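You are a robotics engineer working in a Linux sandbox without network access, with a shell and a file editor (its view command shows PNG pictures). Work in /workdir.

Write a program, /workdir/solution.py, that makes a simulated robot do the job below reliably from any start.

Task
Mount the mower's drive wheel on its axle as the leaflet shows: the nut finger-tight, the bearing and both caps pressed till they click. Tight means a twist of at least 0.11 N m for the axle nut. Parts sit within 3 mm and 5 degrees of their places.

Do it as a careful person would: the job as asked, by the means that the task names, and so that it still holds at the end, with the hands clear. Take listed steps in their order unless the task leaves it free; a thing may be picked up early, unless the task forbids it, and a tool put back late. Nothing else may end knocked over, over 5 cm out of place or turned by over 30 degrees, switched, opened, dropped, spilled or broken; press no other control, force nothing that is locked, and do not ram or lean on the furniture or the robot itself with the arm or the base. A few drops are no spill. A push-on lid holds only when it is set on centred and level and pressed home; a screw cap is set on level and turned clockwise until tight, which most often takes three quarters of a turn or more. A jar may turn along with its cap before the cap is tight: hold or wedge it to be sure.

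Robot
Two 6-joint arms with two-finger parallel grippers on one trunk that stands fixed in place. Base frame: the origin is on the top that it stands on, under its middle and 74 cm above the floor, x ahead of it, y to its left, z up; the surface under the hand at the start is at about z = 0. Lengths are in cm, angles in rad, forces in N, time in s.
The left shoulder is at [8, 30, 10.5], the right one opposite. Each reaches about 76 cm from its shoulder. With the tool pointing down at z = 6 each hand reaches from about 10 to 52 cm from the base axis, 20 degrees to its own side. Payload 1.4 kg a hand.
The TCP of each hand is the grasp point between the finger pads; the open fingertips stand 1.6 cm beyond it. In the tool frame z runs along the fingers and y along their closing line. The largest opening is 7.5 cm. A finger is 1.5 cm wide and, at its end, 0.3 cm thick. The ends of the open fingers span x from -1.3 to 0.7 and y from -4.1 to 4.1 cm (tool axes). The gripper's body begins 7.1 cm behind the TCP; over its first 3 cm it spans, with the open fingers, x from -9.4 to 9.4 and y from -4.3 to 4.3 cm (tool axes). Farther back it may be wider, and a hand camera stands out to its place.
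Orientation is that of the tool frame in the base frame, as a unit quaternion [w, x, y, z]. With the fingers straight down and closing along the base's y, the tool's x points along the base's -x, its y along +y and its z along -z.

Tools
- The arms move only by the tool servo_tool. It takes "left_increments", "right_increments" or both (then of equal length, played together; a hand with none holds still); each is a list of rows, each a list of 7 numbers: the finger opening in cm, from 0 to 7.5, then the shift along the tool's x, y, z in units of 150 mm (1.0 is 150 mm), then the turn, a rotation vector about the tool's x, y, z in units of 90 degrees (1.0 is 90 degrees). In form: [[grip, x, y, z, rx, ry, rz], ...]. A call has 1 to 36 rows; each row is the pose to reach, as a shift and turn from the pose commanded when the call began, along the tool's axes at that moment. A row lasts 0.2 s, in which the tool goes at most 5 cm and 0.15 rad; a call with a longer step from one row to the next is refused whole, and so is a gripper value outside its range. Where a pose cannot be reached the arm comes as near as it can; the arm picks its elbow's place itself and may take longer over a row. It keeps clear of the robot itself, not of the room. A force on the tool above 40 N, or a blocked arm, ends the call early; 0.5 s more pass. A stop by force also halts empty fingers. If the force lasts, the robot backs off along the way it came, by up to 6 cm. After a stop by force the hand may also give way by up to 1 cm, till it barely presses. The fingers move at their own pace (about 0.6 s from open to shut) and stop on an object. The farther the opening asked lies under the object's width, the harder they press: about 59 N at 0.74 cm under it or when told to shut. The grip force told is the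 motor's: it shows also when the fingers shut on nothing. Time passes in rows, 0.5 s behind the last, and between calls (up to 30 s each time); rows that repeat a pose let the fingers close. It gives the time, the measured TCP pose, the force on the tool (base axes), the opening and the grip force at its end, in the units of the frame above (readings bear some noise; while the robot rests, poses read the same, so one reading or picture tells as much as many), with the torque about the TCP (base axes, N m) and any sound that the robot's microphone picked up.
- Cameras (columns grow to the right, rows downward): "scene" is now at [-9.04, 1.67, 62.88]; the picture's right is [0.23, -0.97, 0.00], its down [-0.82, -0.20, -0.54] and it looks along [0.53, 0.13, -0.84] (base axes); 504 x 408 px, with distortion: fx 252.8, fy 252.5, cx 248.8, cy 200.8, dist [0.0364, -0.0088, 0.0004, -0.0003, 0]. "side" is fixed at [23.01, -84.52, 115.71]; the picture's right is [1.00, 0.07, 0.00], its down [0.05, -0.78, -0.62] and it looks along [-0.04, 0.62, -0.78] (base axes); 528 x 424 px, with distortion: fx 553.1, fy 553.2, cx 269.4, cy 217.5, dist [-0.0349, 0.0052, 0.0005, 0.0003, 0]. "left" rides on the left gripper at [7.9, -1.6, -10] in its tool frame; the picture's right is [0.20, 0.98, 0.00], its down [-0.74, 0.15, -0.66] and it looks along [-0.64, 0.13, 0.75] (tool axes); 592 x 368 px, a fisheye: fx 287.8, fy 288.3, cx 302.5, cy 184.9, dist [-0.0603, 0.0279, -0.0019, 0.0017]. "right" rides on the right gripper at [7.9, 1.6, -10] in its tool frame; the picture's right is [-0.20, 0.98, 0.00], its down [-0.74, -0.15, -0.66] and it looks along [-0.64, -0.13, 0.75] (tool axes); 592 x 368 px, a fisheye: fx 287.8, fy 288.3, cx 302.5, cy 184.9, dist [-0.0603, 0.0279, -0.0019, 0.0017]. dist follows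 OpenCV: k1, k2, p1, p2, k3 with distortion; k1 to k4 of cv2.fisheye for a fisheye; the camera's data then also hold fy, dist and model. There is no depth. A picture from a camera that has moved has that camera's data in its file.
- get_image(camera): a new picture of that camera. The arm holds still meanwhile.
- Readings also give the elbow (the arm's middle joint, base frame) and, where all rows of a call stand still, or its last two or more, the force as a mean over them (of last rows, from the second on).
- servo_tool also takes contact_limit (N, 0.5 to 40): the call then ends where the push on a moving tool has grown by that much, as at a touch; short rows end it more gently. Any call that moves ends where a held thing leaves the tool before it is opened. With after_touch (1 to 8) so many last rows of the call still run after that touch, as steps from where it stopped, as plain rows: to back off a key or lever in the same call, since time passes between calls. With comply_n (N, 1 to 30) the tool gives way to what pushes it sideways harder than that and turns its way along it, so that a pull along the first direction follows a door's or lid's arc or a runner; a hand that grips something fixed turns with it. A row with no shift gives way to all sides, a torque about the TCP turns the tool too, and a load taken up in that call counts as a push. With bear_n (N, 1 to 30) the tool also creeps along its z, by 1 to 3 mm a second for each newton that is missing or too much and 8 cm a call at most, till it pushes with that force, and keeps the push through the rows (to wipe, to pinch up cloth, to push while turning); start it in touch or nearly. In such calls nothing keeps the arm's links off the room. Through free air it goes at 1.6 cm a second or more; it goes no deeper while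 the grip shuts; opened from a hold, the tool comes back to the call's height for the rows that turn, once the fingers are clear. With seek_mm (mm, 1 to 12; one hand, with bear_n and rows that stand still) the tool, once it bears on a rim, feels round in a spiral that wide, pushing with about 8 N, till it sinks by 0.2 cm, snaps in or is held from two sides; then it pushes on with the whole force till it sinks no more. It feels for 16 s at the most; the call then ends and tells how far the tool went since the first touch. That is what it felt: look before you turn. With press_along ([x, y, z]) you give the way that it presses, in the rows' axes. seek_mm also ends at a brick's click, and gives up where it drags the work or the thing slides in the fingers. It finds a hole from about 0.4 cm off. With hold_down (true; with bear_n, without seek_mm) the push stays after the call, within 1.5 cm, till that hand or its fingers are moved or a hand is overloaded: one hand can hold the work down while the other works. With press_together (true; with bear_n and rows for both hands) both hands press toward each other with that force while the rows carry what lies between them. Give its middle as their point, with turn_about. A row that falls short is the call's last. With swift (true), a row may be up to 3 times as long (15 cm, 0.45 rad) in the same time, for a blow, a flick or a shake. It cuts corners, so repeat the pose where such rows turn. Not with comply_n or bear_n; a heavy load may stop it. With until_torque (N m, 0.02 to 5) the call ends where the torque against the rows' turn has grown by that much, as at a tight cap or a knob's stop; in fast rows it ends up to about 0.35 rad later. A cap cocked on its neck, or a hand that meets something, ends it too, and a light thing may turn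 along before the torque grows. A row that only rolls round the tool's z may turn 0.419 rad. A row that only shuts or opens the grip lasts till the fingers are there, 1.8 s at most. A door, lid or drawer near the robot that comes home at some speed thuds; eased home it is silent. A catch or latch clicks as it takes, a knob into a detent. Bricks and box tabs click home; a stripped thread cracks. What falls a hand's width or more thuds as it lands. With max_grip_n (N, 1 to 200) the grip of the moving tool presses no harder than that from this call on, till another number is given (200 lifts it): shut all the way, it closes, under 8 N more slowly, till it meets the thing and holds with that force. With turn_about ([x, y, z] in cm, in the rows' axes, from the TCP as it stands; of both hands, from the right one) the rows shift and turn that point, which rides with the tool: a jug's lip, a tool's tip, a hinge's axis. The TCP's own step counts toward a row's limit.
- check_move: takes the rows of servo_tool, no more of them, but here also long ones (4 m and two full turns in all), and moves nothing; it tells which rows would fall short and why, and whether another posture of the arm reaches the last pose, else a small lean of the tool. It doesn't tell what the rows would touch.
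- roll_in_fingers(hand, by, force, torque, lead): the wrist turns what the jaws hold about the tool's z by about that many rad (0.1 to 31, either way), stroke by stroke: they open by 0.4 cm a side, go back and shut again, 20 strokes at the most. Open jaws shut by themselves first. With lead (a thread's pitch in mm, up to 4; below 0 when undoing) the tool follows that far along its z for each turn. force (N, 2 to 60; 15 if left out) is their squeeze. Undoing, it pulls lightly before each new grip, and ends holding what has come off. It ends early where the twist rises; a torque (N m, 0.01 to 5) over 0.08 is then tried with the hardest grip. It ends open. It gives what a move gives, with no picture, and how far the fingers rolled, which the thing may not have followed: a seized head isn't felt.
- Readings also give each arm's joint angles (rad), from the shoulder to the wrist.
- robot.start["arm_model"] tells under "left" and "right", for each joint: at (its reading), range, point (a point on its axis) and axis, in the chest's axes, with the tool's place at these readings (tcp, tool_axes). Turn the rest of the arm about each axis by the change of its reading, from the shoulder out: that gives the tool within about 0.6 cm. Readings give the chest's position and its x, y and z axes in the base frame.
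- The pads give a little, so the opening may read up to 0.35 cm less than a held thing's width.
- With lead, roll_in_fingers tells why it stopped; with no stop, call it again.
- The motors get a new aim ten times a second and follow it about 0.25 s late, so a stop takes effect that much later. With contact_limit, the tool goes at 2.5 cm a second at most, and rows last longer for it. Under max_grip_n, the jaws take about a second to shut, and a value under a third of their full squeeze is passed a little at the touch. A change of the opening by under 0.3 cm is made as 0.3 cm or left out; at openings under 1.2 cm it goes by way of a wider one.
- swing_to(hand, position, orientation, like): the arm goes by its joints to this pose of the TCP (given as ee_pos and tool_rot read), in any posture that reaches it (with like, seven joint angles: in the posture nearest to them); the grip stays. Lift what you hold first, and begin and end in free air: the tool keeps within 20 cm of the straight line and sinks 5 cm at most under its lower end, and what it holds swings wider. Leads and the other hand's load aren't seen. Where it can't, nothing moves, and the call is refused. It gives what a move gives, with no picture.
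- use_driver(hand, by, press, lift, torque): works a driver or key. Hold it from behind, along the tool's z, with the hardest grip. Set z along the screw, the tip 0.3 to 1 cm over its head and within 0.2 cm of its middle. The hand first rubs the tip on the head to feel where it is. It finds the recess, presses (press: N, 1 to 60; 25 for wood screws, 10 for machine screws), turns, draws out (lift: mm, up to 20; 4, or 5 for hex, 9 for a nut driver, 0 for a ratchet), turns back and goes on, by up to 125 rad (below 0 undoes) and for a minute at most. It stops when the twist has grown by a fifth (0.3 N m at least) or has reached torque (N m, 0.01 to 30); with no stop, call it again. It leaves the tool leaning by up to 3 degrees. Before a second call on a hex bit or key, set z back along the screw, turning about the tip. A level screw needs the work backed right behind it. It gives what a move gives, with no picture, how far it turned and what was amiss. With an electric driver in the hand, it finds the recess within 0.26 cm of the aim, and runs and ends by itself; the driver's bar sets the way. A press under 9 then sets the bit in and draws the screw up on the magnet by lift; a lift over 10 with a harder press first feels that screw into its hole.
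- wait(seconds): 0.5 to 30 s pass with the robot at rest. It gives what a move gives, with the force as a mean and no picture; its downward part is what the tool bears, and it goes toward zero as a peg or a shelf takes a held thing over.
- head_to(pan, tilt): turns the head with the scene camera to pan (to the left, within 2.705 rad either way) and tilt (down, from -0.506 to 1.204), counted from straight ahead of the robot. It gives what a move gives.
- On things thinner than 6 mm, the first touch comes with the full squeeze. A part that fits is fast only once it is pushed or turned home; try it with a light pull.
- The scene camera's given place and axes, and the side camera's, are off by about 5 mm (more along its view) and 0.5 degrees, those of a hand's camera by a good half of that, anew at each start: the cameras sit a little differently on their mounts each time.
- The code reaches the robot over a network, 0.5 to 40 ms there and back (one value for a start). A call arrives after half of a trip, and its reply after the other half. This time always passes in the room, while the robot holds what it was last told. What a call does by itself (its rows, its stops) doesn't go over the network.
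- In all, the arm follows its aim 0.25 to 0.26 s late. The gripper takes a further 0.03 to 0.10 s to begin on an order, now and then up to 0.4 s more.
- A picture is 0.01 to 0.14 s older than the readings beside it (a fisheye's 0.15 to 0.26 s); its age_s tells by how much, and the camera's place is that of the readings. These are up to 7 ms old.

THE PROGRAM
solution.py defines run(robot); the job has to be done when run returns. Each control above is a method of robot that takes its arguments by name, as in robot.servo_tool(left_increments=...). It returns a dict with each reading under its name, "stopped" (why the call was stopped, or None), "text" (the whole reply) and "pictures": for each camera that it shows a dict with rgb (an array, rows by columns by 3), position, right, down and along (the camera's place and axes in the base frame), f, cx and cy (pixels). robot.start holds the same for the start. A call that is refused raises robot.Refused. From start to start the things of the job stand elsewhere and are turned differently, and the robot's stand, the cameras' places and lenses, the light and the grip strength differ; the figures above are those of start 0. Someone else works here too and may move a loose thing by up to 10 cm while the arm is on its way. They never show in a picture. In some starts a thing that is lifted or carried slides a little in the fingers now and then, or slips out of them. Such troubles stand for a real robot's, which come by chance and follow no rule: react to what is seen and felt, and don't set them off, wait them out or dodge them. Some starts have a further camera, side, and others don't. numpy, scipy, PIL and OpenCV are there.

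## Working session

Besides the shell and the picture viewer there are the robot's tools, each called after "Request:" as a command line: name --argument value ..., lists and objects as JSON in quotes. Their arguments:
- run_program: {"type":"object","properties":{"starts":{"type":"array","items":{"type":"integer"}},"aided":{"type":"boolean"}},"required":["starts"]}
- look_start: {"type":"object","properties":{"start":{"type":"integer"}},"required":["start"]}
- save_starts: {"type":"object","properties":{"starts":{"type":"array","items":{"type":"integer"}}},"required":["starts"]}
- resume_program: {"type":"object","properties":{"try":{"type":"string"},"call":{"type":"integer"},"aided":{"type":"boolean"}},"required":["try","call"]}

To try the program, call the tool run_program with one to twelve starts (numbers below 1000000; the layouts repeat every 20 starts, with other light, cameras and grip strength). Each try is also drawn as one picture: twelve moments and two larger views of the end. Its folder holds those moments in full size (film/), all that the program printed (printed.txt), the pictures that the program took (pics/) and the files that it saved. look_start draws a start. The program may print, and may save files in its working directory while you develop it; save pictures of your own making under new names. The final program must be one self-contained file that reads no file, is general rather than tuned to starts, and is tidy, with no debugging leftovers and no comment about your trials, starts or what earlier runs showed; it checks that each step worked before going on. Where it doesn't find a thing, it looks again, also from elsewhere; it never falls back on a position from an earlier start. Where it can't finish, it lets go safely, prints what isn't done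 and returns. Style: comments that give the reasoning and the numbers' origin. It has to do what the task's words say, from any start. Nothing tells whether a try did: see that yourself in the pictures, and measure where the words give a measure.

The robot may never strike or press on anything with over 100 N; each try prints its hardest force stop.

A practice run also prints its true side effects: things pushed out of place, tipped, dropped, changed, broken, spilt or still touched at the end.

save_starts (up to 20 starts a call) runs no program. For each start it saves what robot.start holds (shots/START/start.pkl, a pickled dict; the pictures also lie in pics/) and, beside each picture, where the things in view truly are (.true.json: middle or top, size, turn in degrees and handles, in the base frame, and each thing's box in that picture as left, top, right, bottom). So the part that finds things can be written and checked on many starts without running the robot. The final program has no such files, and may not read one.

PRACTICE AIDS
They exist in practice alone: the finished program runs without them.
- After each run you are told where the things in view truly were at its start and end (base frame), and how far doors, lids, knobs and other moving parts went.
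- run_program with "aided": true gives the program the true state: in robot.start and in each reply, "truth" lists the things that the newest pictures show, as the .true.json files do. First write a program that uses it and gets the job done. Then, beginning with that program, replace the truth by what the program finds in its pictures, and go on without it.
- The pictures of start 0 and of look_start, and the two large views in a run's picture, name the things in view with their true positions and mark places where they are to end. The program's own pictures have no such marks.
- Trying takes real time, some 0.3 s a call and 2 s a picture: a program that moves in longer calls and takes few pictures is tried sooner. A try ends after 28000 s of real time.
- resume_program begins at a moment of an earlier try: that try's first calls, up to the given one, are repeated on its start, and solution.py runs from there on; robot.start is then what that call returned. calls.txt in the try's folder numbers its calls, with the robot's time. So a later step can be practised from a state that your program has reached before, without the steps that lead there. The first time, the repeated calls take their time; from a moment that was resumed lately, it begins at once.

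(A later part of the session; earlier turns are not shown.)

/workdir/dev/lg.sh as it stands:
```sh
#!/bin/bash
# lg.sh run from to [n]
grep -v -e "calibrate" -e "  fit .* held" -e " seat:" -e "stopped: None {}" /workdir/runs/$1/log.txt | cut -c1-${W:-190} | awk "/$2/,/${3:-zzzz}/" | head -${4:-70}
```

```bash
cd /workdir && cut -c1-135 /tmp/r7.txt | grep -v "choose" | head -125
```

```text
[216 383s] INJECT DROP pinion cap [38.  20.   8.3]
[217 384s] TROUBLE pinion cap injected drop
[225 393s] WHERE pinion cap [38.  21.4  1.8]
[225 393s] TRUTH pinion cap [38.0, 20.7, 2.3] -115.0 180 [1.8, 2.8]
[232 409s]   fit 65 pic 57 lying pinion cap 38: share 0.87 seen 1.00 [  37.93   21.1     2.84 -132.28  111.09    4.39]
[232 409s]   fit 66 pic 58 lying pinion cap 34: share 0.82 seen 1.00 [  37.97   21.04    2.87  137.37 -115.17    0.2 ]
[232 409s]   fit 67 pic 59 lying pinion cap 38: share 0.87 seen 1.00 [  37.99   21.14    2.88 -137.85  115.59   -5.36]
[235 418s]   fit 68 pic 60 fallen pinion cap: share 0.65 seen 1.00 [38.26 20.97 -0.07  0.2  -0.03 82.78]
[240 424s]   fit 69 pic 61 fallen pinion cap: share 0.54 seen 1.00 [37.97 20.98  0.08 -0.08  0.01 85.09]
[240 424s] TROUBLE pinion cap the fallen pinion cap is not where it was seen
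[248 434s] WHERE pinion cap [38.  21.4  1.8]
[255 450s]   fit 72 pic 65 lying pinion cap 38: share 0.87 seen 1.00 [ 37.98  21.16   2.77   0.04 177.21   4.22]
[255 450s]   fit 73 pic 66 lying pinion cap 37: share 0.88 seen 1.00 [  38.     21.02    2.82    0.04 -178.16    6.38]
[255 450s]   fit 74 pic 67 lying pinion cap 40: share 0.90 seen 1.00 [ 37.96  21.13   2.91   0.06 176.85   2.1 ]
[258 459s]   fit 75 pic 68 fallen pinion cap: share 0.75 seen 1.00 [38.21 21.06 -0.12 -0.11 -0.06 22.85]
[263 465s]   fit 76 pic 69 fallen pinion cap: share 0.72 seen 1.00 [38.46 20.94 -0.19 -0.35  0.36 18.23]
[279 489s] WHERE pinion cap [21.2 17.9  0. ]
[279 489s] TRUTH pinion cap [21.9, 18.6, 0.5] 145.0 180 [0.0, 1.0]
[287 508s]   fit 80 pic 73 lying pinion cap 36: share 0.84 seen 1.00 [ 21.86  18.95   1.02  89.77 155.49   4.64]
[287 508s]   fit 81 pic 74 lying pinion cap 30: share 0.76 seen 1.00 [  21.97   18.85    1.    -89.82 -155.64    7.06]
[287 508s]   fit 82 pic 75 lying pinion cap 33: share 0.81 seen 1.00 [ 21.97  19.01   0.9   89.13 153.81   4.3 ]
[292 528s]   fit 83 pic 76 fallen pinion cap: share 0.66 seen 1.00 [22.2  19.53 -0.3  -0.23  0.34 57.03]
[297 535s]   fit 84 pic 77 fallen pinion cap: share 0.75 seen 1.00 [22.09 19.23 -0.04 -0.24 -0.12 55.05]
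[312 558s] WHERE pinion cap [21.   8.9  0. ]
[312 558s] TRUTH pinion cap [22.7, 8.4, 0.5] -76.0 180 [0.0, 1.0]
[321 584s]   fit 88 pic 81 lying pinion cap 34: share 0.81 seen 1.00 [  22.71    8.64    0.99  -89.51 -154.93   -6.86]
[321 584s]   fit 89 pic 82 lying pinion cap 35: share 0.84 seen 1.00 [ 22.83   8.65   1.08  89.35 154.89  -9.76]
[321 584s]   fit 90 pic 83 lying pinion cap 37: share 0.91 seen 1.00 [ 22.92   8.76   0.97  88.37 153.27  -3.56]
[327 604s]   fit 91 pic 84 fallen pinion cap: share 0.66 seen 1.00 [ 23.09   8.64   0.     0.14   0.22 -56.98]
[332 610s]   fit 92 pic 85 fallen pinion cap: share 0.78 seen 1.00 [ 22.85   8.63   0.12   0.22   0.11 -56.5 ]
[349 636s] WHERE pinion cap [21.1  9.   0. ]
[349 636s] TRUTH pinion cap [22.6, 8.6, 0.5] 94.0 180 [0.0, 1.0]
[358 662s]   fit 96 pic 89 lying pinion cap 41: share 0.91 seen 1.00 [  22.57    8.84    1.08 -176.36  -31.06   -6.81]
[358 662s]   fit 97 pic 90 lying pinion cap 43: share 0.96 seen 1.00 [ 22.7    8.93   1.14 174.86  30.78   0.11]
[358 662s]   fit 98 pic 91 lying pinion cap 34: share 0.84 seen 1.00 [ 22.8    8.97   0.99 173.37  30.55  -0.1 ]
[364 682s]   fit 99 pic 92 fallen pinion cap: share 0.57 seen 1.00 [ 22.72   8.98  -0.1   -0.09   0.11 -68.75]
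[369 688s]   fit 100 pic 93 fallen pinion cap: share 0.74 seen 1.00 [ 22.48   8.92  -0.02   0.54   0.21 -70.68]
[386 713s] TRUTH pinion cap [22.6, 8.3, 0.5] -126.0 180 [0.0, 1.0]
[386 713s] TROUBLE pinion cap the pinion cap does not stand upright yet
[389 716s] WHERE pinion cap [21.  9.  0.]
[398 743s]   fit 104 pic 97 lying pinion cap 40: share 0.90 seen 1.00 [  22.68    8.57    0.95 -134.84  113.02   -4.15]
[398 743s]   fit 105 pic 98 lying pinion cap 42: share 0.94 seen 1.00 [  22.79    8.62    1.13  136.08 -114.21    3.5 ]
[398 743s]   fit 106 pic 99 lying pinion cap 31: share 0.81 seen 1.00 [  22.84    8.62    1.   -137.04  115.      2.24]
[404 762s]   fit 107 pic 100 fallen pinion cap: share 0.75 seen 1.00 [ 22.86   8.55  -0.03   0.15   0.15 -75.73]
[409 768s]   fit 108 pic 101 fallen pinion cap: share 0.84 seen 1.00 [ 22.37   8.59   0.11   0.36   0.43 -74.54]
[423 791s] WHERE pinion cap [21.1  9.2  0. ]
[423 791s] TRUTH pinion cap [22.8, 9.1, 0.5] 38.0 180 [0.0, 1.0]
[432 817s]   fit 112 pic 105 lying pinion cap 38: share 0.87 seen 1.00 [  22.82    9.37    1.05 -134.36  112.89   -2.53]
[432 817s]   fit 113 pic 106 lying pinion cap 38: share 0.88 seen 1.00 [  22.99    9.45    1.2   135.17 -113.45   -1.33]
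[432 817s]   fit 114 pic 107 lying pinion cap 33: share 0.84 seen 1.00 [  22.97    9.55    1.12  137.08 -114.98    3.21]
[438 837s]   fit 115 pic 108 fallen pinion cap: share 0.56 seen 1.00 [23.4   9.53 -0.18 -0.07  0.14 34.77]
[443 844s]   fit 116 pic 109 fallen pinion cap: share 0.62 seen 1.00 [23.16  9.38 -0.07 -0.24  0.15 32.68]
[457 866s] WHERE pinion cap [24.1  9.   0. ]
[457 866s] TRUTH pinion cap [25.4, 8.1, 0.5] -164.0 180 [0.0, 1.0]
[466 892s]   fit 120 pic 113 lying pinion cap 35: share 0.81 seen 1.00 [ 25.36   8.3    1.02  87.66 151.83   5.89]
[466 892s]   fit 121 pic 114 lying pinion cap 36: share 0.87 seen 1.00 [ 25.49   8.46   1.1   89.47 154.9   -4.61]
[466 892s]   fit 122 pic 115 lying pinion cap 37: share 0.85 seen 1.00 [ 25.58   8.51   0.99  87.46 151.47  -4.62]
[469 901s]   fit 123 pic 116 fallen pinion cap: share 0.72 seen 1.00 [ 25.96   8.22  -0.22   0.25   0.36 -55.68]
[474 908s]   fit 124 pic 117 fallen pinion cap: share 0.51 seen 1.00 [ 26.08   8.04  -0.21   0.23   0.17 -53.41]
[474 908s] TROUBLE pinion cap the fallen pinion cap is not where it was seen
[482 919s] WHERE pinion cap [32.2 22.6  2.5]
[489 934s]   fit 127 pic 121 lying pinion cap -9: share 0.26 seen 1.00 [  31.4    24.95    3.43   98.55   40.54 -102.84]
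[489 934s]   fit 128 pic 122 lying pinion cap -5: share 0.33 seen 1.00 [ 31.8   24.51   3.51 103.53  42.27 -99.49]
[489 934s]   fit 129 pic 123 lying pinion cap -6: share 0.43 seen 1.00 [ 34.19  21.16   3.38 101.49  46.45 -95.21]
[489 934s] TROUBLE pinion cap the pinion cap is not where it seemed to have fallen
[535 1012s] WHERE pinion cap [25.2  8.5  0. ]
[542 1028s]   fit 132 pic 144 lying pinion cap 37: share 0.85 seen 1.00 [ 25.3    8.36   1.14  -0.02 176.67   2.68]
[542 1028s]   fit 133 pic 145 lying pinion cap 33: share 0.79 seen 1.00 [ 25.47   8.45   1.09   0.02 179.93  -4.1 ]
[542 1028s]   fit 134 pic 146 lying pinion cap 37: share 0.87 seen 1.00 [ 25.47   8.59   1.18  -0.04 176.2   -1.41]
[545 1037s]   fit 135 pic 147 fallen pinion cap: share 0.68 seen 1.00 [25.46  8.5  -0.03 -0.34  0.22 36.58]
[550 1043s]   fit 136 pic 148 fallen pinion cap: share 0.76 seen 1.00 [25.4   8.47 -0.04 -0.24  0.33 29.31]
[564 1064s] WHERE pinion cap [21.2 18.   0. ]
[564 1064s] TRUTH pinion cap [22.1, 18.4, 0.5] 140.0 180 [0.0, 1.0]
[572 1084s]   fit 140 pic 152 lying pinion cap 42: share 0.93 seen 1.00 [  22.2    18.7     0.9  -172.42  -30.32   -9.1 ]
[572 1084s]   fit 141 pic 153 lying pinion cap 35: share 0.85 seen 1.00 [ 22.21  18.57   0.95 175.8   30.94   3.84]
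[572 1084s]   fit 142 pic 154 lying pinion cap 40: share 0.91 seen 1.00 [ 22.26  18.71   0.98 174.92  30.74   2.17]
[577 1103s]   fit 143 pic 155 fallen pinion cap: share 0.62 seen 1.00 [22.8  18.83  0.01 -0.12  0.13 47.89]
[582 1109s]   fit 144 pic 156 fallen pinion cap: share 0.51 seen 1.00 [22.88 18.87 -0.01 -0.2   0.19 46.11]
[582 1109s] TROUBLE pinion cap the fallen pinion cap is not where it was seen
[592 1129s] WHERE pinion cap [33.4 31.   2.5]
[599 1144s]   fit 147 pic 160 lying pinion cap -8: share 0.33 seen 1.00 [ 34.87  33.46   3.46  95.34  55.62 -86.66]
[599 1144s]   fit 148 pic 161 lying pinion cap -5: share 0.35 seen 1.00 [ 35.69  33.19   3.46  91.74  50.63 -92.58]
[599 1144s]   fit 149 pic 162 lying pinion cap -1: share 0.41 seen 1.00 [ 34.16  33.45   3.45  94.75  58.17 -83.86]
[599 1144s] TROUBLE pinion cap the pinion cap is not where it seemed to have fallen
[607 1153s] WHERE pinion cap [35.8 30.1  2.5]
[614 1168s]   fit 152 pic 166 lying pinion cap -4: share 0.33 seen 1.00 [ 36.57  31.66   3.42 103.88  48.87 -91.42]
[614 1168s]   fit 153 pic 167 lying pinion cap -2: share 0.57 seen 1.00 [ 36.03  31.82   3.43 103.68  43.7  -97.77]
[614 1168s]   fit 154 pic 168 lying pinion cap -3: share 0.35 seen 1.00 [ 36.48  31.76   3.46 109.14  43.27 -96.38]
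[614 1168s] TROUBLE pinion cap the pinion cap is not where it seemed to have fallen
[660 1237s] WHERE pinion cap [22.2 18.8  0. ]
[667 1252s]   fit 157 pic 189 lying pinion cap 35: share 0.81 seen 1.00 [  22.09   18.64    1.05 -135.4   113.67   -1.74]
[667 1252s]   fit 158 pic 190 lying pinion cap 33: share 0.81 seen 1.00 [  22.25   18.66    1.06  131.93 -110.64   -0.87]
[667 1252s]   fit 159 pic 191 lying pinion cap 32: share 0.79 seen 1.00 [  22.19   18.72    1.06 -137.13  115.01   -2.5 ]
[672 1269s]   fit 160 pic 192 fallen pinion cap: share 0.72 seen 1.00 [22.65 18.81 -0.16 -0.18  0.04 30.02]
[677 1274s]   fit 161 pic 193 fallen pinion cap: share 0.71 seen 1.00 [22.6  18.88 -0.1  -0.03  0.22 25.91]
[692 1296s] WHERE pinion cap [21.   9.2  0. ]
[692 1296s] TRUTH pinion cap [22.8, 8.7, 0.5] -72.0 180 [0.0, 1.0]
[701 1322s]   fit 165 pic 197 lying pinion cap 34: share 0.81 seen 1.00 [  22.79    8.94    1.08 -132.82  111.6    -0.82]
[701 1322s]   fit 166 pic 198 lying pinion cap 40: share 0.91 seen 1.00 [  22.96    9.02    1.09  137.54 -115.38    2.18]
[701 1322s]   fit 167 pic 199 lying pinion cap 40: share 0.91 seen 1.00 [  23.      9.07    1.05 -137.07  114.97  -10.47]
[707 1339s]   fit 168 pic 200 fallen pinion cap: share 0.76 seen 1.00 [ 23.02   9.03  -0.1   -0.04   0.23 -49.12]
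[712 1344s]   fit 169 pic 201 fallen pinion cap: share 0.90 seen 1.00 [ 22.83   8.98   0.02   0.08  -0.19 -50.17]
[731 1371s] WHERE pinion cap [21.1  9.   0. ]
[731 1371s] TRUTH pinion cap [22.5, 8.9, 0.5] 104.0 180 [0.0, 1.0]
[740 1396s]   fit 173 pic 205 lying pinion cap 31: share 0.76 seen 1.00 [  22.57    9.14    1.03 -133.87  112.34   -2.46]
[740 1396s]   fit 174 pic 206 lying pinion cap 31: share 0.78 seen 1.00 [  22.65    9.22    1.22  136.53 -114.56    0.83]
[740 1396s]   fit 175 pic 207 lying pinion cap 37: share 0.88 seen 1.00 [  22.66    9.32    1.14 -136.92  114.86   -4.17]
[746 1413s]   fit 176 pic 208 fallen pinion cap: share 0.78 seen 1.00 [22.67  9.12 -0.07  0.19  0.01 -4.21]
[751 1418s]   fit 177 pic 209 fallen pinion cap: share 0.85 seen 1.00 [22.71  9.18 -0.08 -0.12  0.34  0.74]
[766 1441s] WHERE pinion cap [21.1  9.1  0. ]
[766 1441s] TRUTH pinion cap [22.4, 8.6, 0.5] -119.0 180 [0.0, 1.0]
[775 1466s]   fit 181 pic 213 lying pinion cap 38: share 0.87 seen 1.00 [ 22.39   8.83   1.04  88.36 153.14   6.81]
[775 1466s]   fit 182 pic 214 lying pinion cap 33: share 0.81 seen 1.00 [ 22.55   8.84   1.06  89.34 154.67  -5.61]
[775 1466s]   fit 183 pic 215 lying pinion cap 30: share 0.79 seen 1.00 [ 22.6    8.97   1.07  89.45 154.98   0.18]
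[781 1483s]   fit 184 pic 216 fallen pinion cap: share 0.60 seen 1.00 [22.82  8.99 -0.11 -0.11  0.24 24.86]
[786 1489s]   fit 185 pic 217 fallen pinion cap: share 0.68 seen 1.00 [22.66  8.95 -0.17 -0.17  0.44 23.1 ]
[800 1512s] TRUTH pinion cap [21.1, 8.3, 1.0] 43.0 107 [-0.3, 2.2]
[800 1512s] TROUBLE pinion cap the pinion cap does not stand upright yet
```

```bash
cd /workdir && grep "choose fallen" runs/037_start7/log.txt | cut -c1-80 | awk 'NR%2==0' | head -14; W=175 dev/lg.sh 037_start7 "^.78[0-9] " "TROUBLE" 30; W=175 dev/lg.sh 037_start7 "^.29[7-9] " "WHERE" 30; grep -n "pinion cap" runs/035_start13/log.txt | cut -c1-150 | head -20; grep righted runs/035_start13/log.txt
```

```text
[236 418s] choose fallen pinion cap 131 left False lean 32
[259 459s] choose fallen pinion cap 125 left False lean 40
[293 528s] choose fallen pinion cap 100 right False lean 40
[328 604s] choose fallen pinion cap 92 right False lean 40
[365 682s] choose fallen pinion cap 88 right False lean 40
[405 762s] choose fallen pinion cap 89 right False lean 40
[439 837s] choose fallen pinion cap 94 right False lean 40
[470 901s] choose fallen pinion cap 113 left False lean 40
[546 1037s] choose fallen pinion cap 100 left False lean 40
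[578 1103s] choose fallen pinion cap 97 right False lean 40
[673 1269s] choose fallen pinion cap 95 right False lean 40
[708 1339s] choose fallen pinion cap 90 right False lean 40
[747 1413s] choose fallen pinion cap 91 right False lean 40
[782 1483s] choose fallen pinion cap 94 right False lean 40
[781 1483s]   fit 184 pic 216 fallen pinion cap: share 0.60 seen 1.00 [22.82  8.99 -0.11 -0.11  0.24 24.86]
[782 1483s] choose fallen pinion cap 94 right False lean 40
[782 1483s]   travel right 5 [[21.7, 8.2, 5.7], [21.9, 8.6, 4.3], [21.9, 8.6, 4.3]]
[785 1489s]   settled 1 [ 0.    0.09 -0.    0.11 -0.24 -0.26] lag [ 3.7  6.8  6.7 -8.6  7.9  5.2]
[786 1489s]   fit 185 pic 217 fallen pinion cap: share 0.68 seen 1.00 [22.66  8.95 -0.17 -0.17  0.44 23.1 ]
[787 1491s]   settled 0 [ 0.1  -0.07  0.05  0.3   0.2   0.2 ] lag [ 3.7  6.8  6.7 -8.6  7.9  5.2]
[789 1492s]   load moved [-0.03 -0.13  0.11  0.29  1.26  0.23] opening 1.74
[791 1495s]   load moved [ 0.01  0.01  0.01 -0.37  0.86 -0.29] opening 1.74
[792 1495s]   travel right 34 [[22.0, 8.6, 12.0], [19.9, 8.9, 4.7], [19.9, 8.9, 4.7]]
[795 1503s]   load moved [ 0.06 -0.    0.03 -0.   -0.98 -0.44] opening 1.74
[796 1504s]   lower 1.30 at [ 0.1   0.13  1.95  0.59 -0.26 -0.4 ] F [0.2, -0.5, 2.0]
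[797 1506s]   lower 0.60 at [0.1  0.13 0.93 0.61 0.12 0.2 ] F [0.2, 0.1, 1.9]
[798 1508s]   lower -0.30 at [ 0.02  0.06 -0.25 -0.11  0.11  0.2 ] F [0.1, -0.7, 1.8]
[800 1512s] TRUTH pinion cap [21.1, 8.3, 1.0] 43.0 107 [-0.3, 2.2]
[800 1512s] TROUBLE pinion cap the pinion cap does not stand upright yet
[297 535s]   fit 84 pic 77 fallen pinion cap: share 0.75 seen 1.00 [22.09 19.23 -0.04 -0.24 -0.12 55.05]
[299 538s]   settled 1 [ 0.02 -0.03 -0.08 -0.14  0.43 -0.02] lag [  4.7  11.3  12.6 -13.2  11.1   8. ]
[301 539s]   load moved [-0.1   0.03  0.06 -0.18  0.07 -0.08] opening 1.78
[303 541s]   load moved [-0.    0.01 -0.01  0.01 -0.16  0.02] opening 1.78
[304 541s]   travel right 29 [[21.3, 18.8, 8.0], [19.9, 9.0, 4.6], [19.9, 9.0, 4.6]]
[307 549s]   load moved [ 0.07  0.07 -0.64 -0.46  0.68  0.58] opening 1.78
[308 551s]   lower 1.30 at [ 0.02 -0.01  1.42 -0.2   0.75  0.11] F [-0.2, 1.7, 0.4]
[309 552s]   lower 0.60 at [-0.01  0.12  1.04  0.78  0.24  0.1 ] F [0.4, 0.6, 1.8]
[310 554s]   lower -0.30 at [-0.05 -0.12 -0.29 -0.2   0.01  0.13] F [0.8, -1.0, 1.2]
[312 558s] WHERE pinion cap [21.   8.9  0. ]
35:[77 167s] choose fallen pinion cap 88 right False lean 40
37:[79 173s]   fit 6 pic 10 fallen pinion cap: share 0.95 seen 1.00 [ 30.4  -13.47  -0.09   0.02   0.06   0.  ]
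39:[80 173s] choose fallen pinion cap 88 right False lean 40
42:[83 178s]   fit 7 pic 11 fallen pinion cap: share 0.84 seen 1.00 [ 30.29 -13.53  -0.02   0.08  -0.07   0.01]
46:[87 182s]   fit 8 pic 12 held fallen pinion cap: share 0.83 seen 0.63 [ 30.49 -13.55  -0.04   0.41   0.33   0.05]
48:[89 184s]   fit 9 pic 13 held fallen pinion cap: share 0.91 seen 0.58 [ 30.31 -13.56   2.61   0.33   0.29   0.15]
52:[93 192s]   fit 10 pic 14 held fallen pinion cap: share 0.43 seen 0.56 [  20.86   11.65    2.85   -1.58   -0.15 -179.46]
57:[100 206s] VIEW side pinion cap 15
58:[100 206s] TRUTH pinion cap [17.6, 11.8, 0.5] 53.0 180 [0.0, 1.0]
60:[102 210s] VIEW side pinion cap 16
61:[102 210s] TRUTH pinion cap [17.6, 11.8, 0.5] 53.0 180 [0.0, 1.0]
63:[105 217s] VIEW side pinion cap 17
64:[105 217s] TRUTH pinion cap [17.6, 11.8, 0.5] 53.0 180 [0.0, 1.0]
66:[107 221s] VIEW side pinion cap 18
67:[107 221s] TRUTH pinion cap [17.6, 11.8, 0.5] 53.0 180 [0.0, 1.0]
[59 132s] righted [-0.86  0.    1.08  0.18  1.36  0.22]
[89 184s] righted [-0.54  0.    0.93 -0.35  1.32 -0.44]
[122 241s] righted [-0.88  0.    1.38  0.36  1.34  0.44]
[141 264s] righted [-0.88 -0.    1.38  0.36  1.34  0.44]
[171 317s] righted [-0.61  0.    1.41 -1.67  0.22 -2.39]
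[203 370s] righted [-1.49  0.    2.49 -0.19  1.47 -0.2 ]
```

```bash
cd /workdir && cut -c1-135 /tmp/r1.txt | grep -v "choose" | head -80; cat dev/crop.py dev/mont.py
```

```text
[195 318s] INJECT DROP pinion cap [37.2 27.5 10.7]
[196 319s] TROUBLE pinion cap injected drop
[204 327s] WHERE pinion cap [35.6 35.6  1.8]
[204 327s] TRUTH pinion cap [35.8, 37.3, 0.9] 1.0 84 [-0.5, 2.3]
[211 343s]   fit 62 pic 61 lying pinion cap 29: share 0.85 seen 1.00 [ 35.86  37.11   2.55  74.97  77.78 -72.17]
[211 343s]   fit 63 pic 62 lying pinion cap 21: share 0.68 seen 1.00 [ 35.49  38.02   2.52  77.98  67.29 -67.82]
[211 343s]   fit 64 pic 63 lying pinion cap 15: share 0.59 seen 1.00 [ 35.31  37.48   2.68  76.91  73.7  -69.57]
[214 354s]   fit 65 pic 64 fallen pinion cap: share 0.63 seen 1.00 [  35.89   37.39   -0.81   -0.15   -0.1  -100.23]
[220 366s]   fit 66 pic 65 fallen pinion cap: share 0.93 seen 1.00 [ 35.82  37.2   -1.26   0.17   0.12 -94.47]
[236 393s] WHERE pinion cap [23.9  5.9  0. ]
[236 393s] TRUTH pinion cap [22.3, 5.2, 0.5] 86.0 180 [0.0, 1.0]
[244 411s]   fit 70 pic 69 lying pinion cap 44: share 0.96 seen 1.00 [ 22.73   5.28   1.08   0.02 172.61   5.46]
[244 411s]   fit 71 pic 70 lying pinion cap 43: share 0.96 seen 1.00 [  22.67    5.23    0.98   -0.01 -178.74    2.98]
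[244 411s]   fit 72 pic 71 lying pinion cap 37: share 0.87 seen 1.00 [ 22.75   5.37   1.1    0.06 177.53   0.25]
[250 433s]   fit 73 pic 72 fallen pinion cap: share 0.62 seen 1.00 [22.53  5.49 -0.   -0.07  0.1  25.87]
[255 439s]   fit 74 pic 73 fallen pinion cap: share 0.57 seen 1.00 [22.48  5.53 -0.    0.    0.18 25.51]
[270 462s] WHERE pinion cap [18.  6.  0.]
[270 462s] TRUTH pinion cap [16.5, 6.1, 0.5] -83.0 180 [0.0, 1.0]
[279 485s]   fit 78 pic 77 lying pinion cap 42: share 0.93 seen 1.00 [  16.82    6.06    1.03 -175.75  -30.98   -7.98]
[279 485s]   fit 79 pic 78 lying pinion cap 37: share 0.90 seen 1.00 [ 16.88   6.04   0.94 173.09  30.47  -6.47]
[279 485s]   fit 80 pic 79 lying pinion cap 40: share 0.93 seen 1.00 [ 16.96   6.18   1.01 173.62  30.59   3.4 ]
[285 508s]   fit 81 pic 80 fallen pinion cap: share 0.74 seen 1.00 [16.65  6.55  0.    0.13  0.24 36.41]
[290 513s]   fit 82 pic 81 fallen pinion cap: share 0.65 seen 1.00 [16.61  6.55  0.06 -0.12 -0.13 41.24]
[307 538s] WHERE pinion cap [18.  6.  0.]
[307 538s] TRUTH pinion cap [16.2, 6.4, 0.5] 102.0 180 [0.0, 1.0]
[316 560s]   fit 86 pic 85 lying pinion cap 42: share 0.93 seen 1.00 [ 16.45   6.37   1.1    0.01 173.88   1.96]
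[316 560s]   fit 87 pic 86 lying pinion cap 37: share 0.88 seen 1.00 [  16.53    6.44    1.07   -0.05 -177.79    6.75]
[316 560s]   fit 88 pic 87 lying pinion cap 37: share 0.87 seen 1.00 [ 16.56   6.54   1.07   0.05 175.4   -6.94]
[322 583s]   fit 89 pic 88 fallen pinion cap: share 0.62 seen 1.00 [16.65  6.82  0.19 -0.    0.01 11.83]
[327 588s]   fit 90 pic 89 fallen pinion cap: share 0.65 seen 1.00 [16.65  6.61  0.1  -0.02  0.02 10.49]
[343 612s] TRUTH pinion cap [18.0, 5.7, 0.9] -119.0 84 [-0.5, 2.3]
[343 612s] TROUBLE pinion cap the pinion cap does not stand upright yet
[346 616s] WHERE pinion cap [18.  6.  0.]
[355 639s]   fit 94 pic 93 lying pinion cap 30: share 0.91 seen 1.00 [  18.68    5.48    1.08 -108.52   24.49  115.97]
[355 639s]   fit 95 pic 94 lying pinion cap 27: share 0.85 seen 1.00 [  18.76    5.53    0.95 -104.88   23.21  117.41]
[355 639s]   fit 96 pic 95 lying pinion cap 23: share 0.80 seen 1.00 [  18.87    5.59    0.91 -106.82   26.53  114.55]
[358 648s]   fit 97 pic 96 fallen pinion cap: share 0.91 seen 1.00 [ 18.35   5.81  -0.09  -0.15   0.03 154.91]
[363 653s]   fit 98 pic 97 fallen pinion cap: share 0.87 seen 1.00 [ 18.39   5.88  -0.11  -0.03   0.01 153.69]
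[378 675s] WHERE pinion cap [24.  6.  0.]
[378 675s] TRUTH pinion cap [23.8, 5.9, 0.5] 81.0 0 [0.0, 1.0]
[386 694s]   fit 102 pic 101 lying pinion cap 37: share 1.00 seen 1.00 [ 24.24   6.06  -0.14  -2.1    0.21 -59.92]
[386 694s]   fit 103 pic 102 lying pinion cap 35: share 0.98 seen 1.00 [ 24.09   5.88  -0.19   1.41   0.43 -59.91]
[386 694s]   fit 104 pic 103 lying pinion cap 31: share 0.93 seen 1.00 [ 24.27   6.04  -0.13  -0.44   3.56 -59.98]
[420 738s] TRUTH drive wheel [24.8, 53.2, 2.2] 34.0 0 [0.0, 4.4]
[453 781s] TRUTH wheel bearing [17.6, 15.2, 0.6] 121.0 0 [0.0, 1.2]
[469 802s] INJECT DROP wheel bearing [28.5 21.9 13.2]
[470 804s] TROUBLE wheel bearing injected drop
[478 812s] WHERE wheel bearing [28.8 22.5  5.6]
[478 812s] TRUTH wheel bearing [28.3, 21.9, 6.3] -169.0 8 [5.4, 7.2]
[485 827s]   fit 131 pic 125 lying wheel bearing 49: share 0.85 seen 1.00 [28.51 21.95  5.63  0.23  8.39 99.9 ]
[485 827s]   fit 132 pic 126 lying wheel bearing 57: share 0.84 seen 1.00 [28.56 21.78  5.53  0.05  7.98 99.86]
[485 827s]   fit 133 pic 127 lying wheel bearing 61: share 0.91 seen 1.00 [28.61 22.    5.64  0.54  8.67 99.85]
[488 838s]   fit 134 pic 128 fallen wheel bearing: share 0.97 seen 1.00 [28.46 21.89  0.08  0.17  0.22 54.11]
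[494 850s]   fit 135 pic 129 fallen wheel bearing: share 0.47 seen 1.00 [27.83 20.94  0.35  0.66 -0.73 46.93]
[494 850s] TROUBLE wheel bearing the fallen wheel bearing is not where it was seen
[502 861s] WHERE wheel bearing [28.8 22.4  5.6]
[509 876s]   fit 138 pic 133 lying wheel bearing 44: share 0.80 seen 1.00 [  28.51   21.95    5.55   -7.68   -5.03 -159.76]
[509 876s]   fit 139 pic 134 lying wheel bearing 61: share 0.88 seen 1.00 [  28.55   21.75    5.54   -7.27   -7.76 -159.75]
[509 876s]   fit 140 pic 135 lying wheel bearing 61: share 0.92 seen 1.00 [  28.57   21.99    5.64   -8.96   -7.04 -159.64]
[512 888s]   fit 141 pic 136 fallen wheel bearing: share 1.00 seen 1.00 [28.55 21.87  0.11  0.23 -0.06 56.57]
[518 900s]   fit 142 pic 137 fallen wheel bearing: share 0.82 seen 1.00 [28.52 21.98  0.11  0.04 -0.01 52.6 ]
[531 919s] WHERE wheel bearing [30. 45.  0.]
[531 919s] TRUTH wheel bearing [29.9, 45.1, 0.6] 170.0 0 [0.0, 1.2]
[538 934s]   fit 146 pic 141 lying wheel bearing 66: share 0.92 seen 1.00 [ 29.95  45.14  -0.11  -0.25  -0.47 101.05]
[538 934s]   fit 147 pic 142 lying wheel bearing 71: share 0.96 seen 1.00 [ 30.06  44.99  -0.11   0.02   0.3  100.49]
[538 934s]   fit 148 pic 143 lying wheel bearing 67: share 0.94 seen 1.00 [ 29.94  45.12  -0.12  -0.17   0.91 100.18]
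[579 989s] TRUTH axle nut [13.7, -11.0, 0.6] 89.0 0 [0.0, 1.2]
[599 1014s] INJECT DROP axle nut [28.2  1.4 11.2]
[600 1015s] TROUBLE axle nut injected drop
[606 1022s] WHERE axle nut [27.9  1.7  0. ]
[606 1022s] TRUTH axle nut [27.6, 1.3, 0.6] 150.0 0 [0.0, 1.2]
[613 1038s]   fit 165 pic 157 lying axle nut 32: share 1.00 seen 1.00 [28.09  1.36 -0.06 -0.88 -2.44 92.64]
[613 1038s]   fit 166 pic 158 lying axle nut 28: share 0.96 seen 1.00 [28.05  1.27 -0.09 -1.48  0.75 95.12]
[613 1038s]   fit 167 pic 159 lying axle nut 27: share 0.98 seen 1.00 [28.21  1.47 -0.02 -0.5  -0.14 93.21]
[740 1400s] TRUTH hub cap [48.9, -6.4, 1.5] -66.0 0 [0.0, 2.9]
[767 1446s] TRUTH hub cap [17.8, 5.9, 1.5] -25.0 0 [0.0, 2.9]
import sys,pickle,cv2,numpy as np
# crop.py out run:n:cx,cy,half ...
ims=[]
for a in sys.argv[2:]:
    p=a.split(':'); d=pickle.load(open(f'/workdir/runs/{p[0]}/cams/{int(p[1]):03d}.pkl','rb')); im=d['rgb'][...,::-1]
    if len(p)>2:
        x,y,h=map(int,p[2].split(',')); im=cv2.resize(im[max(y-h,0):y+h,max(x-h,0):x+h],(400,400),interpolation=cv2.INTER_CUBIC)
    im=np.clip(im*1.4,0,255).astype(np.uint8)
    if d['fisheye']: im=im[::-1,::-1]
    im=np.ascontiguousarray(im); cv2.putText(im,a,(3,12),0,.4,(0,255,255)); ims.append(im)
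c=3 if len(ims[0][0])<=400 else 2
while len(ims)%c: ims.append(ims[0]*0)
cv2.imwrite(sys.argv[1],np.vstack([np.hstack(ims[i:i+c]) for i in range(0,len(ims),c)]))
import sys, cv2, numpy as np
def mont(files,out,cols=2,scale=1.0,rot=False,crop=None,gain=1.0):
    ims=[]
    for f in files:
        im=cv2.imread(f) if isinstance(f,str) else f
        if crop: im=im[crop[1]:crop[3],crop[0]:crop[2]]
        if rot: im=im[::-1,::-1]
        im=np.clip(im.astype(np.float32)*gain,0,255).astype(np.uint8)
        im=cv2.resize(im,None,fx=scale,fy=scale,interpolation=cv2.INTER_CUBIC)
        if isinstance(f,str): cv2.putText(im,f.split('/')[-1][:-4],(3,14),0,.5,(0,255,255),1)
        ims.append(im)
    h=max(i.shape[0] for i in ims); w=max(i.shape[1] for i in ims)
    rows=(len(ims)+cols-1)//cols
    W=np.zeros((rows*h,cols*w,3),np.uint8)
    for k,i in enumerate(ims): W[k//cols*h:k//cols*h+i.shape[0],k%cols*w:k%cols*w+i.shape[1]]=i
    cv2.imwrite(out,W)
if __name__=='__main__':
    import argparse
    a=argparse.ArgumentParser(); a.add_argument('f',nargs='+'); a.add_argument('-o',default='/tmp/a.png'); a.add_argument('-c',type=int,default=2); a.add_argument('-s',type=float,default=1); a.add_argument('-r',action='store_true'); a.add_argument('-g',type=float,default=1); a.add_argument('--crop',type=lambda s:[int(x) for x in s.split(',')])
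    a=a.parse_args(); mont(a.f,a.o,a.c,a.s,a.r,a.crop,a.g)
```

```bash
cd /workdir && W=170 dev/lg.sh 037_start3 "INJECT" "zzz" 24; W=170 dev/lg.sh 037_start8 "INJECT" "zzz" 26;  grep -A22 "INJECT DROP axle" /tmp/r13.txt
```

```text
[96 202s] INJECT DROP dust shield [33.8  7.1 13.7]
[97 203s]    call servo_tool {} stopped: None {'heard': 'thud'}
[97 203s] TROUBLE dust shield injected drop
[100 207s]   travel left 15 [[31.5, 16.1, 13.5]]
[102 211s]   seat moved [0.01 0.04 0.02 0.13 0.07 0.05] 69
[102 211s]   fit 36 pic 31 seated dust shield: share 0.15 seen 0.96 [31.89 15.7   2.28 -0.01 -0.09 -3.22]
[102 211s]   seated [ 0.41 -0.45  0.   -0.01 -0.09 -3.18]
[104 211s]   travel left 53 [[31.5, 16.1, 13.5], [11.2, 49.3, 15.0], [11.2, 49.3, 15.0]]
[111 224s]   travel left 6 [[16.0, 47.3, 16.0]]
[113 227s]   travel left 13 [[23.3, 40.0, 16.0]]
[115 230s]   travel left 13 [[26.0, 30.0, 16.0]]
[117 234s]   travel left 15 [[22.4, 18.5, 16.0]]
[119 237s]   travel left 15 [[12.8, 11.2, 16.0]]
[121 241s]   travel left 60 [[12.8, 11.2, 16.0], [11.2, 49.3, 15.0], [11.2, 49.3, 15.0]]
[123 249s]   travel right 6 [[16.0, -47.3, 16.0]]
[125 251s]   travel right 13 [[23.3, -40.0, 16.0]]
[127 255s]   travel right 13 [[26.0, -30.0, 16.0]]
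[129 258s]   travel right 15 [[22.4, -18.5, 16.0]]
[131 262s]   travel right 15 [[12.8, -11.2, 16.0]]
[133 266s]   travel right 61 [[12.8, -11.2, 16.0], [11.2, -49.3, 15.0], [11.2, -49.3, 15.0]]
[141 280s] believe dust shield [32.7 39. ] 0.27
[141 280s] WHERE dust shield [32.7 39.   0. ]
[141 280s] TRUTH dust shield [34.5, 7.8, 3.6] -133.0 4 [2.1, 5.2]
[141 280s]   travel left 31 [[32.7, 39.0, 8.6]]
[219 378s] INJECT DROP drive wheel [33.1 30.1 15.7]
[220 379s]    call servo_tool {} stopped: None {'heard': 'pop'}
[220 379s] TROUBLE drive wheel injected drop
[223 382s]   travel left 17 [[32.7, 15.8, 13.5]]
[225 385s]   seat moved [-0.03  0.01 -0.01  0.02 -0.01 -0.05] 3
[225 385s]   fit 71 pic 57 seated drive wheel: share 0.24 seen 0.94 [32.3  15.73  2.7   0.21  0.02 -0.02]
[225 385s]   seated [-0.31  0.04 -0.01  0.15  0.02 -0.  ]
[227 385s]   travel left 54 [[32.7, 15.8, 13.5], [11.2, 49.3, 15.0], [11.2, 49.3, 15.0]]
[230 393s] believe drive wheel [34.8 28.4] 0.91
[230 393s] WHERE drive wheel [34.8 28.4  0. ]
[230 393s] TRUTH drive wheel [32.9, 28.1, 3.6] 45.0 8 [-0.6, 7.8]
[230 393s]   travel left 41 [[11.2, 49.3, 15.0], [34.8, 28.4, 11.4], [34.8, 28.4, 11.4]]
[232 398s]   travel left 14 [[34.8, 28.4, 11.4], [34.8, 28.4, 11.4], [34.8, 28.4, 11.4]]
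[235 405s]   travel left 6 [[34.8, 28.4, 11.4], [34.8, 28.4, 11.4], [34.8, 28.4, 11.4]]
[237 409s]   fit 72 pic 61 lying drive wheel 98: share 0.96 seen 0.93 [ 33.97  27.56   1.33  -4.23   9.21 133.16]
[237 409s]   fit 73 pic 62 lying drive wheel 90: share 0.92 seen 0.94 [ 34.05  27.43   1.37  -4.4    9.34 133.28]
[237 409s]   fit 74 pic 63 lying drive wheel 92: share 0.92 seen 0.92 [ 34.02  27.61   1.36  -4.47   9.36 134.6 ]
[238 409s] choose fallen drive wheel 15 left False lean 0
[238 409s]   travel left 1 [[34.0, 28.1, 11.6]]
[240 424s]   fit 75 pic 64 fallen drive wheel: share 0.94 seen 0.92 [34.   28.19  0.03 -0.03  0.09 90.88]
[241 424s] choose fallen drive wheel 15 left False lean 0
[241 424s]   travel left 2 [[34.0, 28.2, 10.3]]
[244 431s]   settled 1 [ 0.04 -0.06  0.28 -0.06  0.61  0.04] lag [ 2.3 18.8  5.8 -8.1 -1.7  0.2]
[245 431s]   fit 76 pic 65 fallen drive wheel: share 0.93 seen 0.90 [34.01 28.11 -0.05 -0.17  0.03 91.21]
[247 434s]   settled 1 [-0.04 -0.04  0.02 -0.05  0.37  0.12] lag [  2.   24.7   8.8 -10.1  -3.    7.8]
[249 436s] TRUTH drive wheel [32.9, 28.2, 3.6] 44.0 8 [-0.6, 7.8]
[404 672s] INJECT DROP axle nut [32.1 15.2 15.1]
[405 674s] TROUBLE axle nut injected drop
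[413 684s] WHERE axle nut [29.2 12.7  5.6]
[413 684s] TRUTH axle nut [28.0, 11.9, 6.5] -30.0 104 [5.0, 8.0]
[420 699s]   fit 115 pic 100 lying axle nut 16: share 0.69 seen 1.00 [ 28.88  11.73   6.55 -43.71  92.44  39.09]
[420 699s]   fit 116 pic 101 lying axle nut -1: share 0.41 seen 1.00 [ 27.88  10.8    6.69 -42.1   96.82  34.17]
[420 699s]   fit 117 pic 102 lying axle nut 23: share 0.85 seen 1.00 [ 28.96  11.79   6.53 -45.32  98.35  36.5 ]
[421 699s] choose fallen axle nut 75 left False lean 24
[423 710s]   fit 118 pic 103 fallen axle nut: share 0.60 seen 1.00 [29.25 12.4  -0.31  0.09 -0.2  49.58]
[424 710s] choose fallen axle nut 210 left False lean 32
[429 722s]   fit 119 pic 104 fallen axle nut: share 0.41 seen 1.00 [29.61 12.49 -0.33 -0.   -0.01 48.09]
[429 722s] TROUBLE axle nut the fallen axle nut is not where it was seen
[437 734s] WHERE axle nut [29.2 12.5  5.6]
[444 748s]   fit 122 pic 108 lying axle nut 23: share 0.79 seen 1.00 [ 28.82  11.72   6.54 -42.06  92.5   37.46]
[444 748s]   fit 123 pic 109 lying axle nut -0: share 0.39 seen 1.00 [ 28.04  10.67   6.71 -44.43  96.16  37.1 ]
[444 748s]   fit 124 pic 110 lying axle nut 18: share 0.79 seen 1.00 [ 28.87  11.83   6.69 -44.6   94.81  38.21]
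[445 748s] choose fallen axle nut 66 left False lean 24
[447 758s]   fit 125 pic 111 fallen axle nut: share 0.57 seen 1.00 [29.35 12.34  0.01 -0.07  0.17 51.84]
[448 758s] choose fallen axle nut 63 left False lean 24
[453 765s]   fit 126 pic 112 fallen axle nut: share 0.53 seen 1.00 [28.77 11.82 -0.33  0.04 -0.09 53.82]
[453 765s] TROUBLE axle nut the fallen axle nut is not where it was seen
[499 838s] WHERE axle nut [ 40.8 -51.3   0. ]
[506 854s]   fit 129 pic 133 lying axle nut 1: share 0.47 seen 1.00 [ 41.9  -51.85   1.18 -67.25  88.37  51.02]
```

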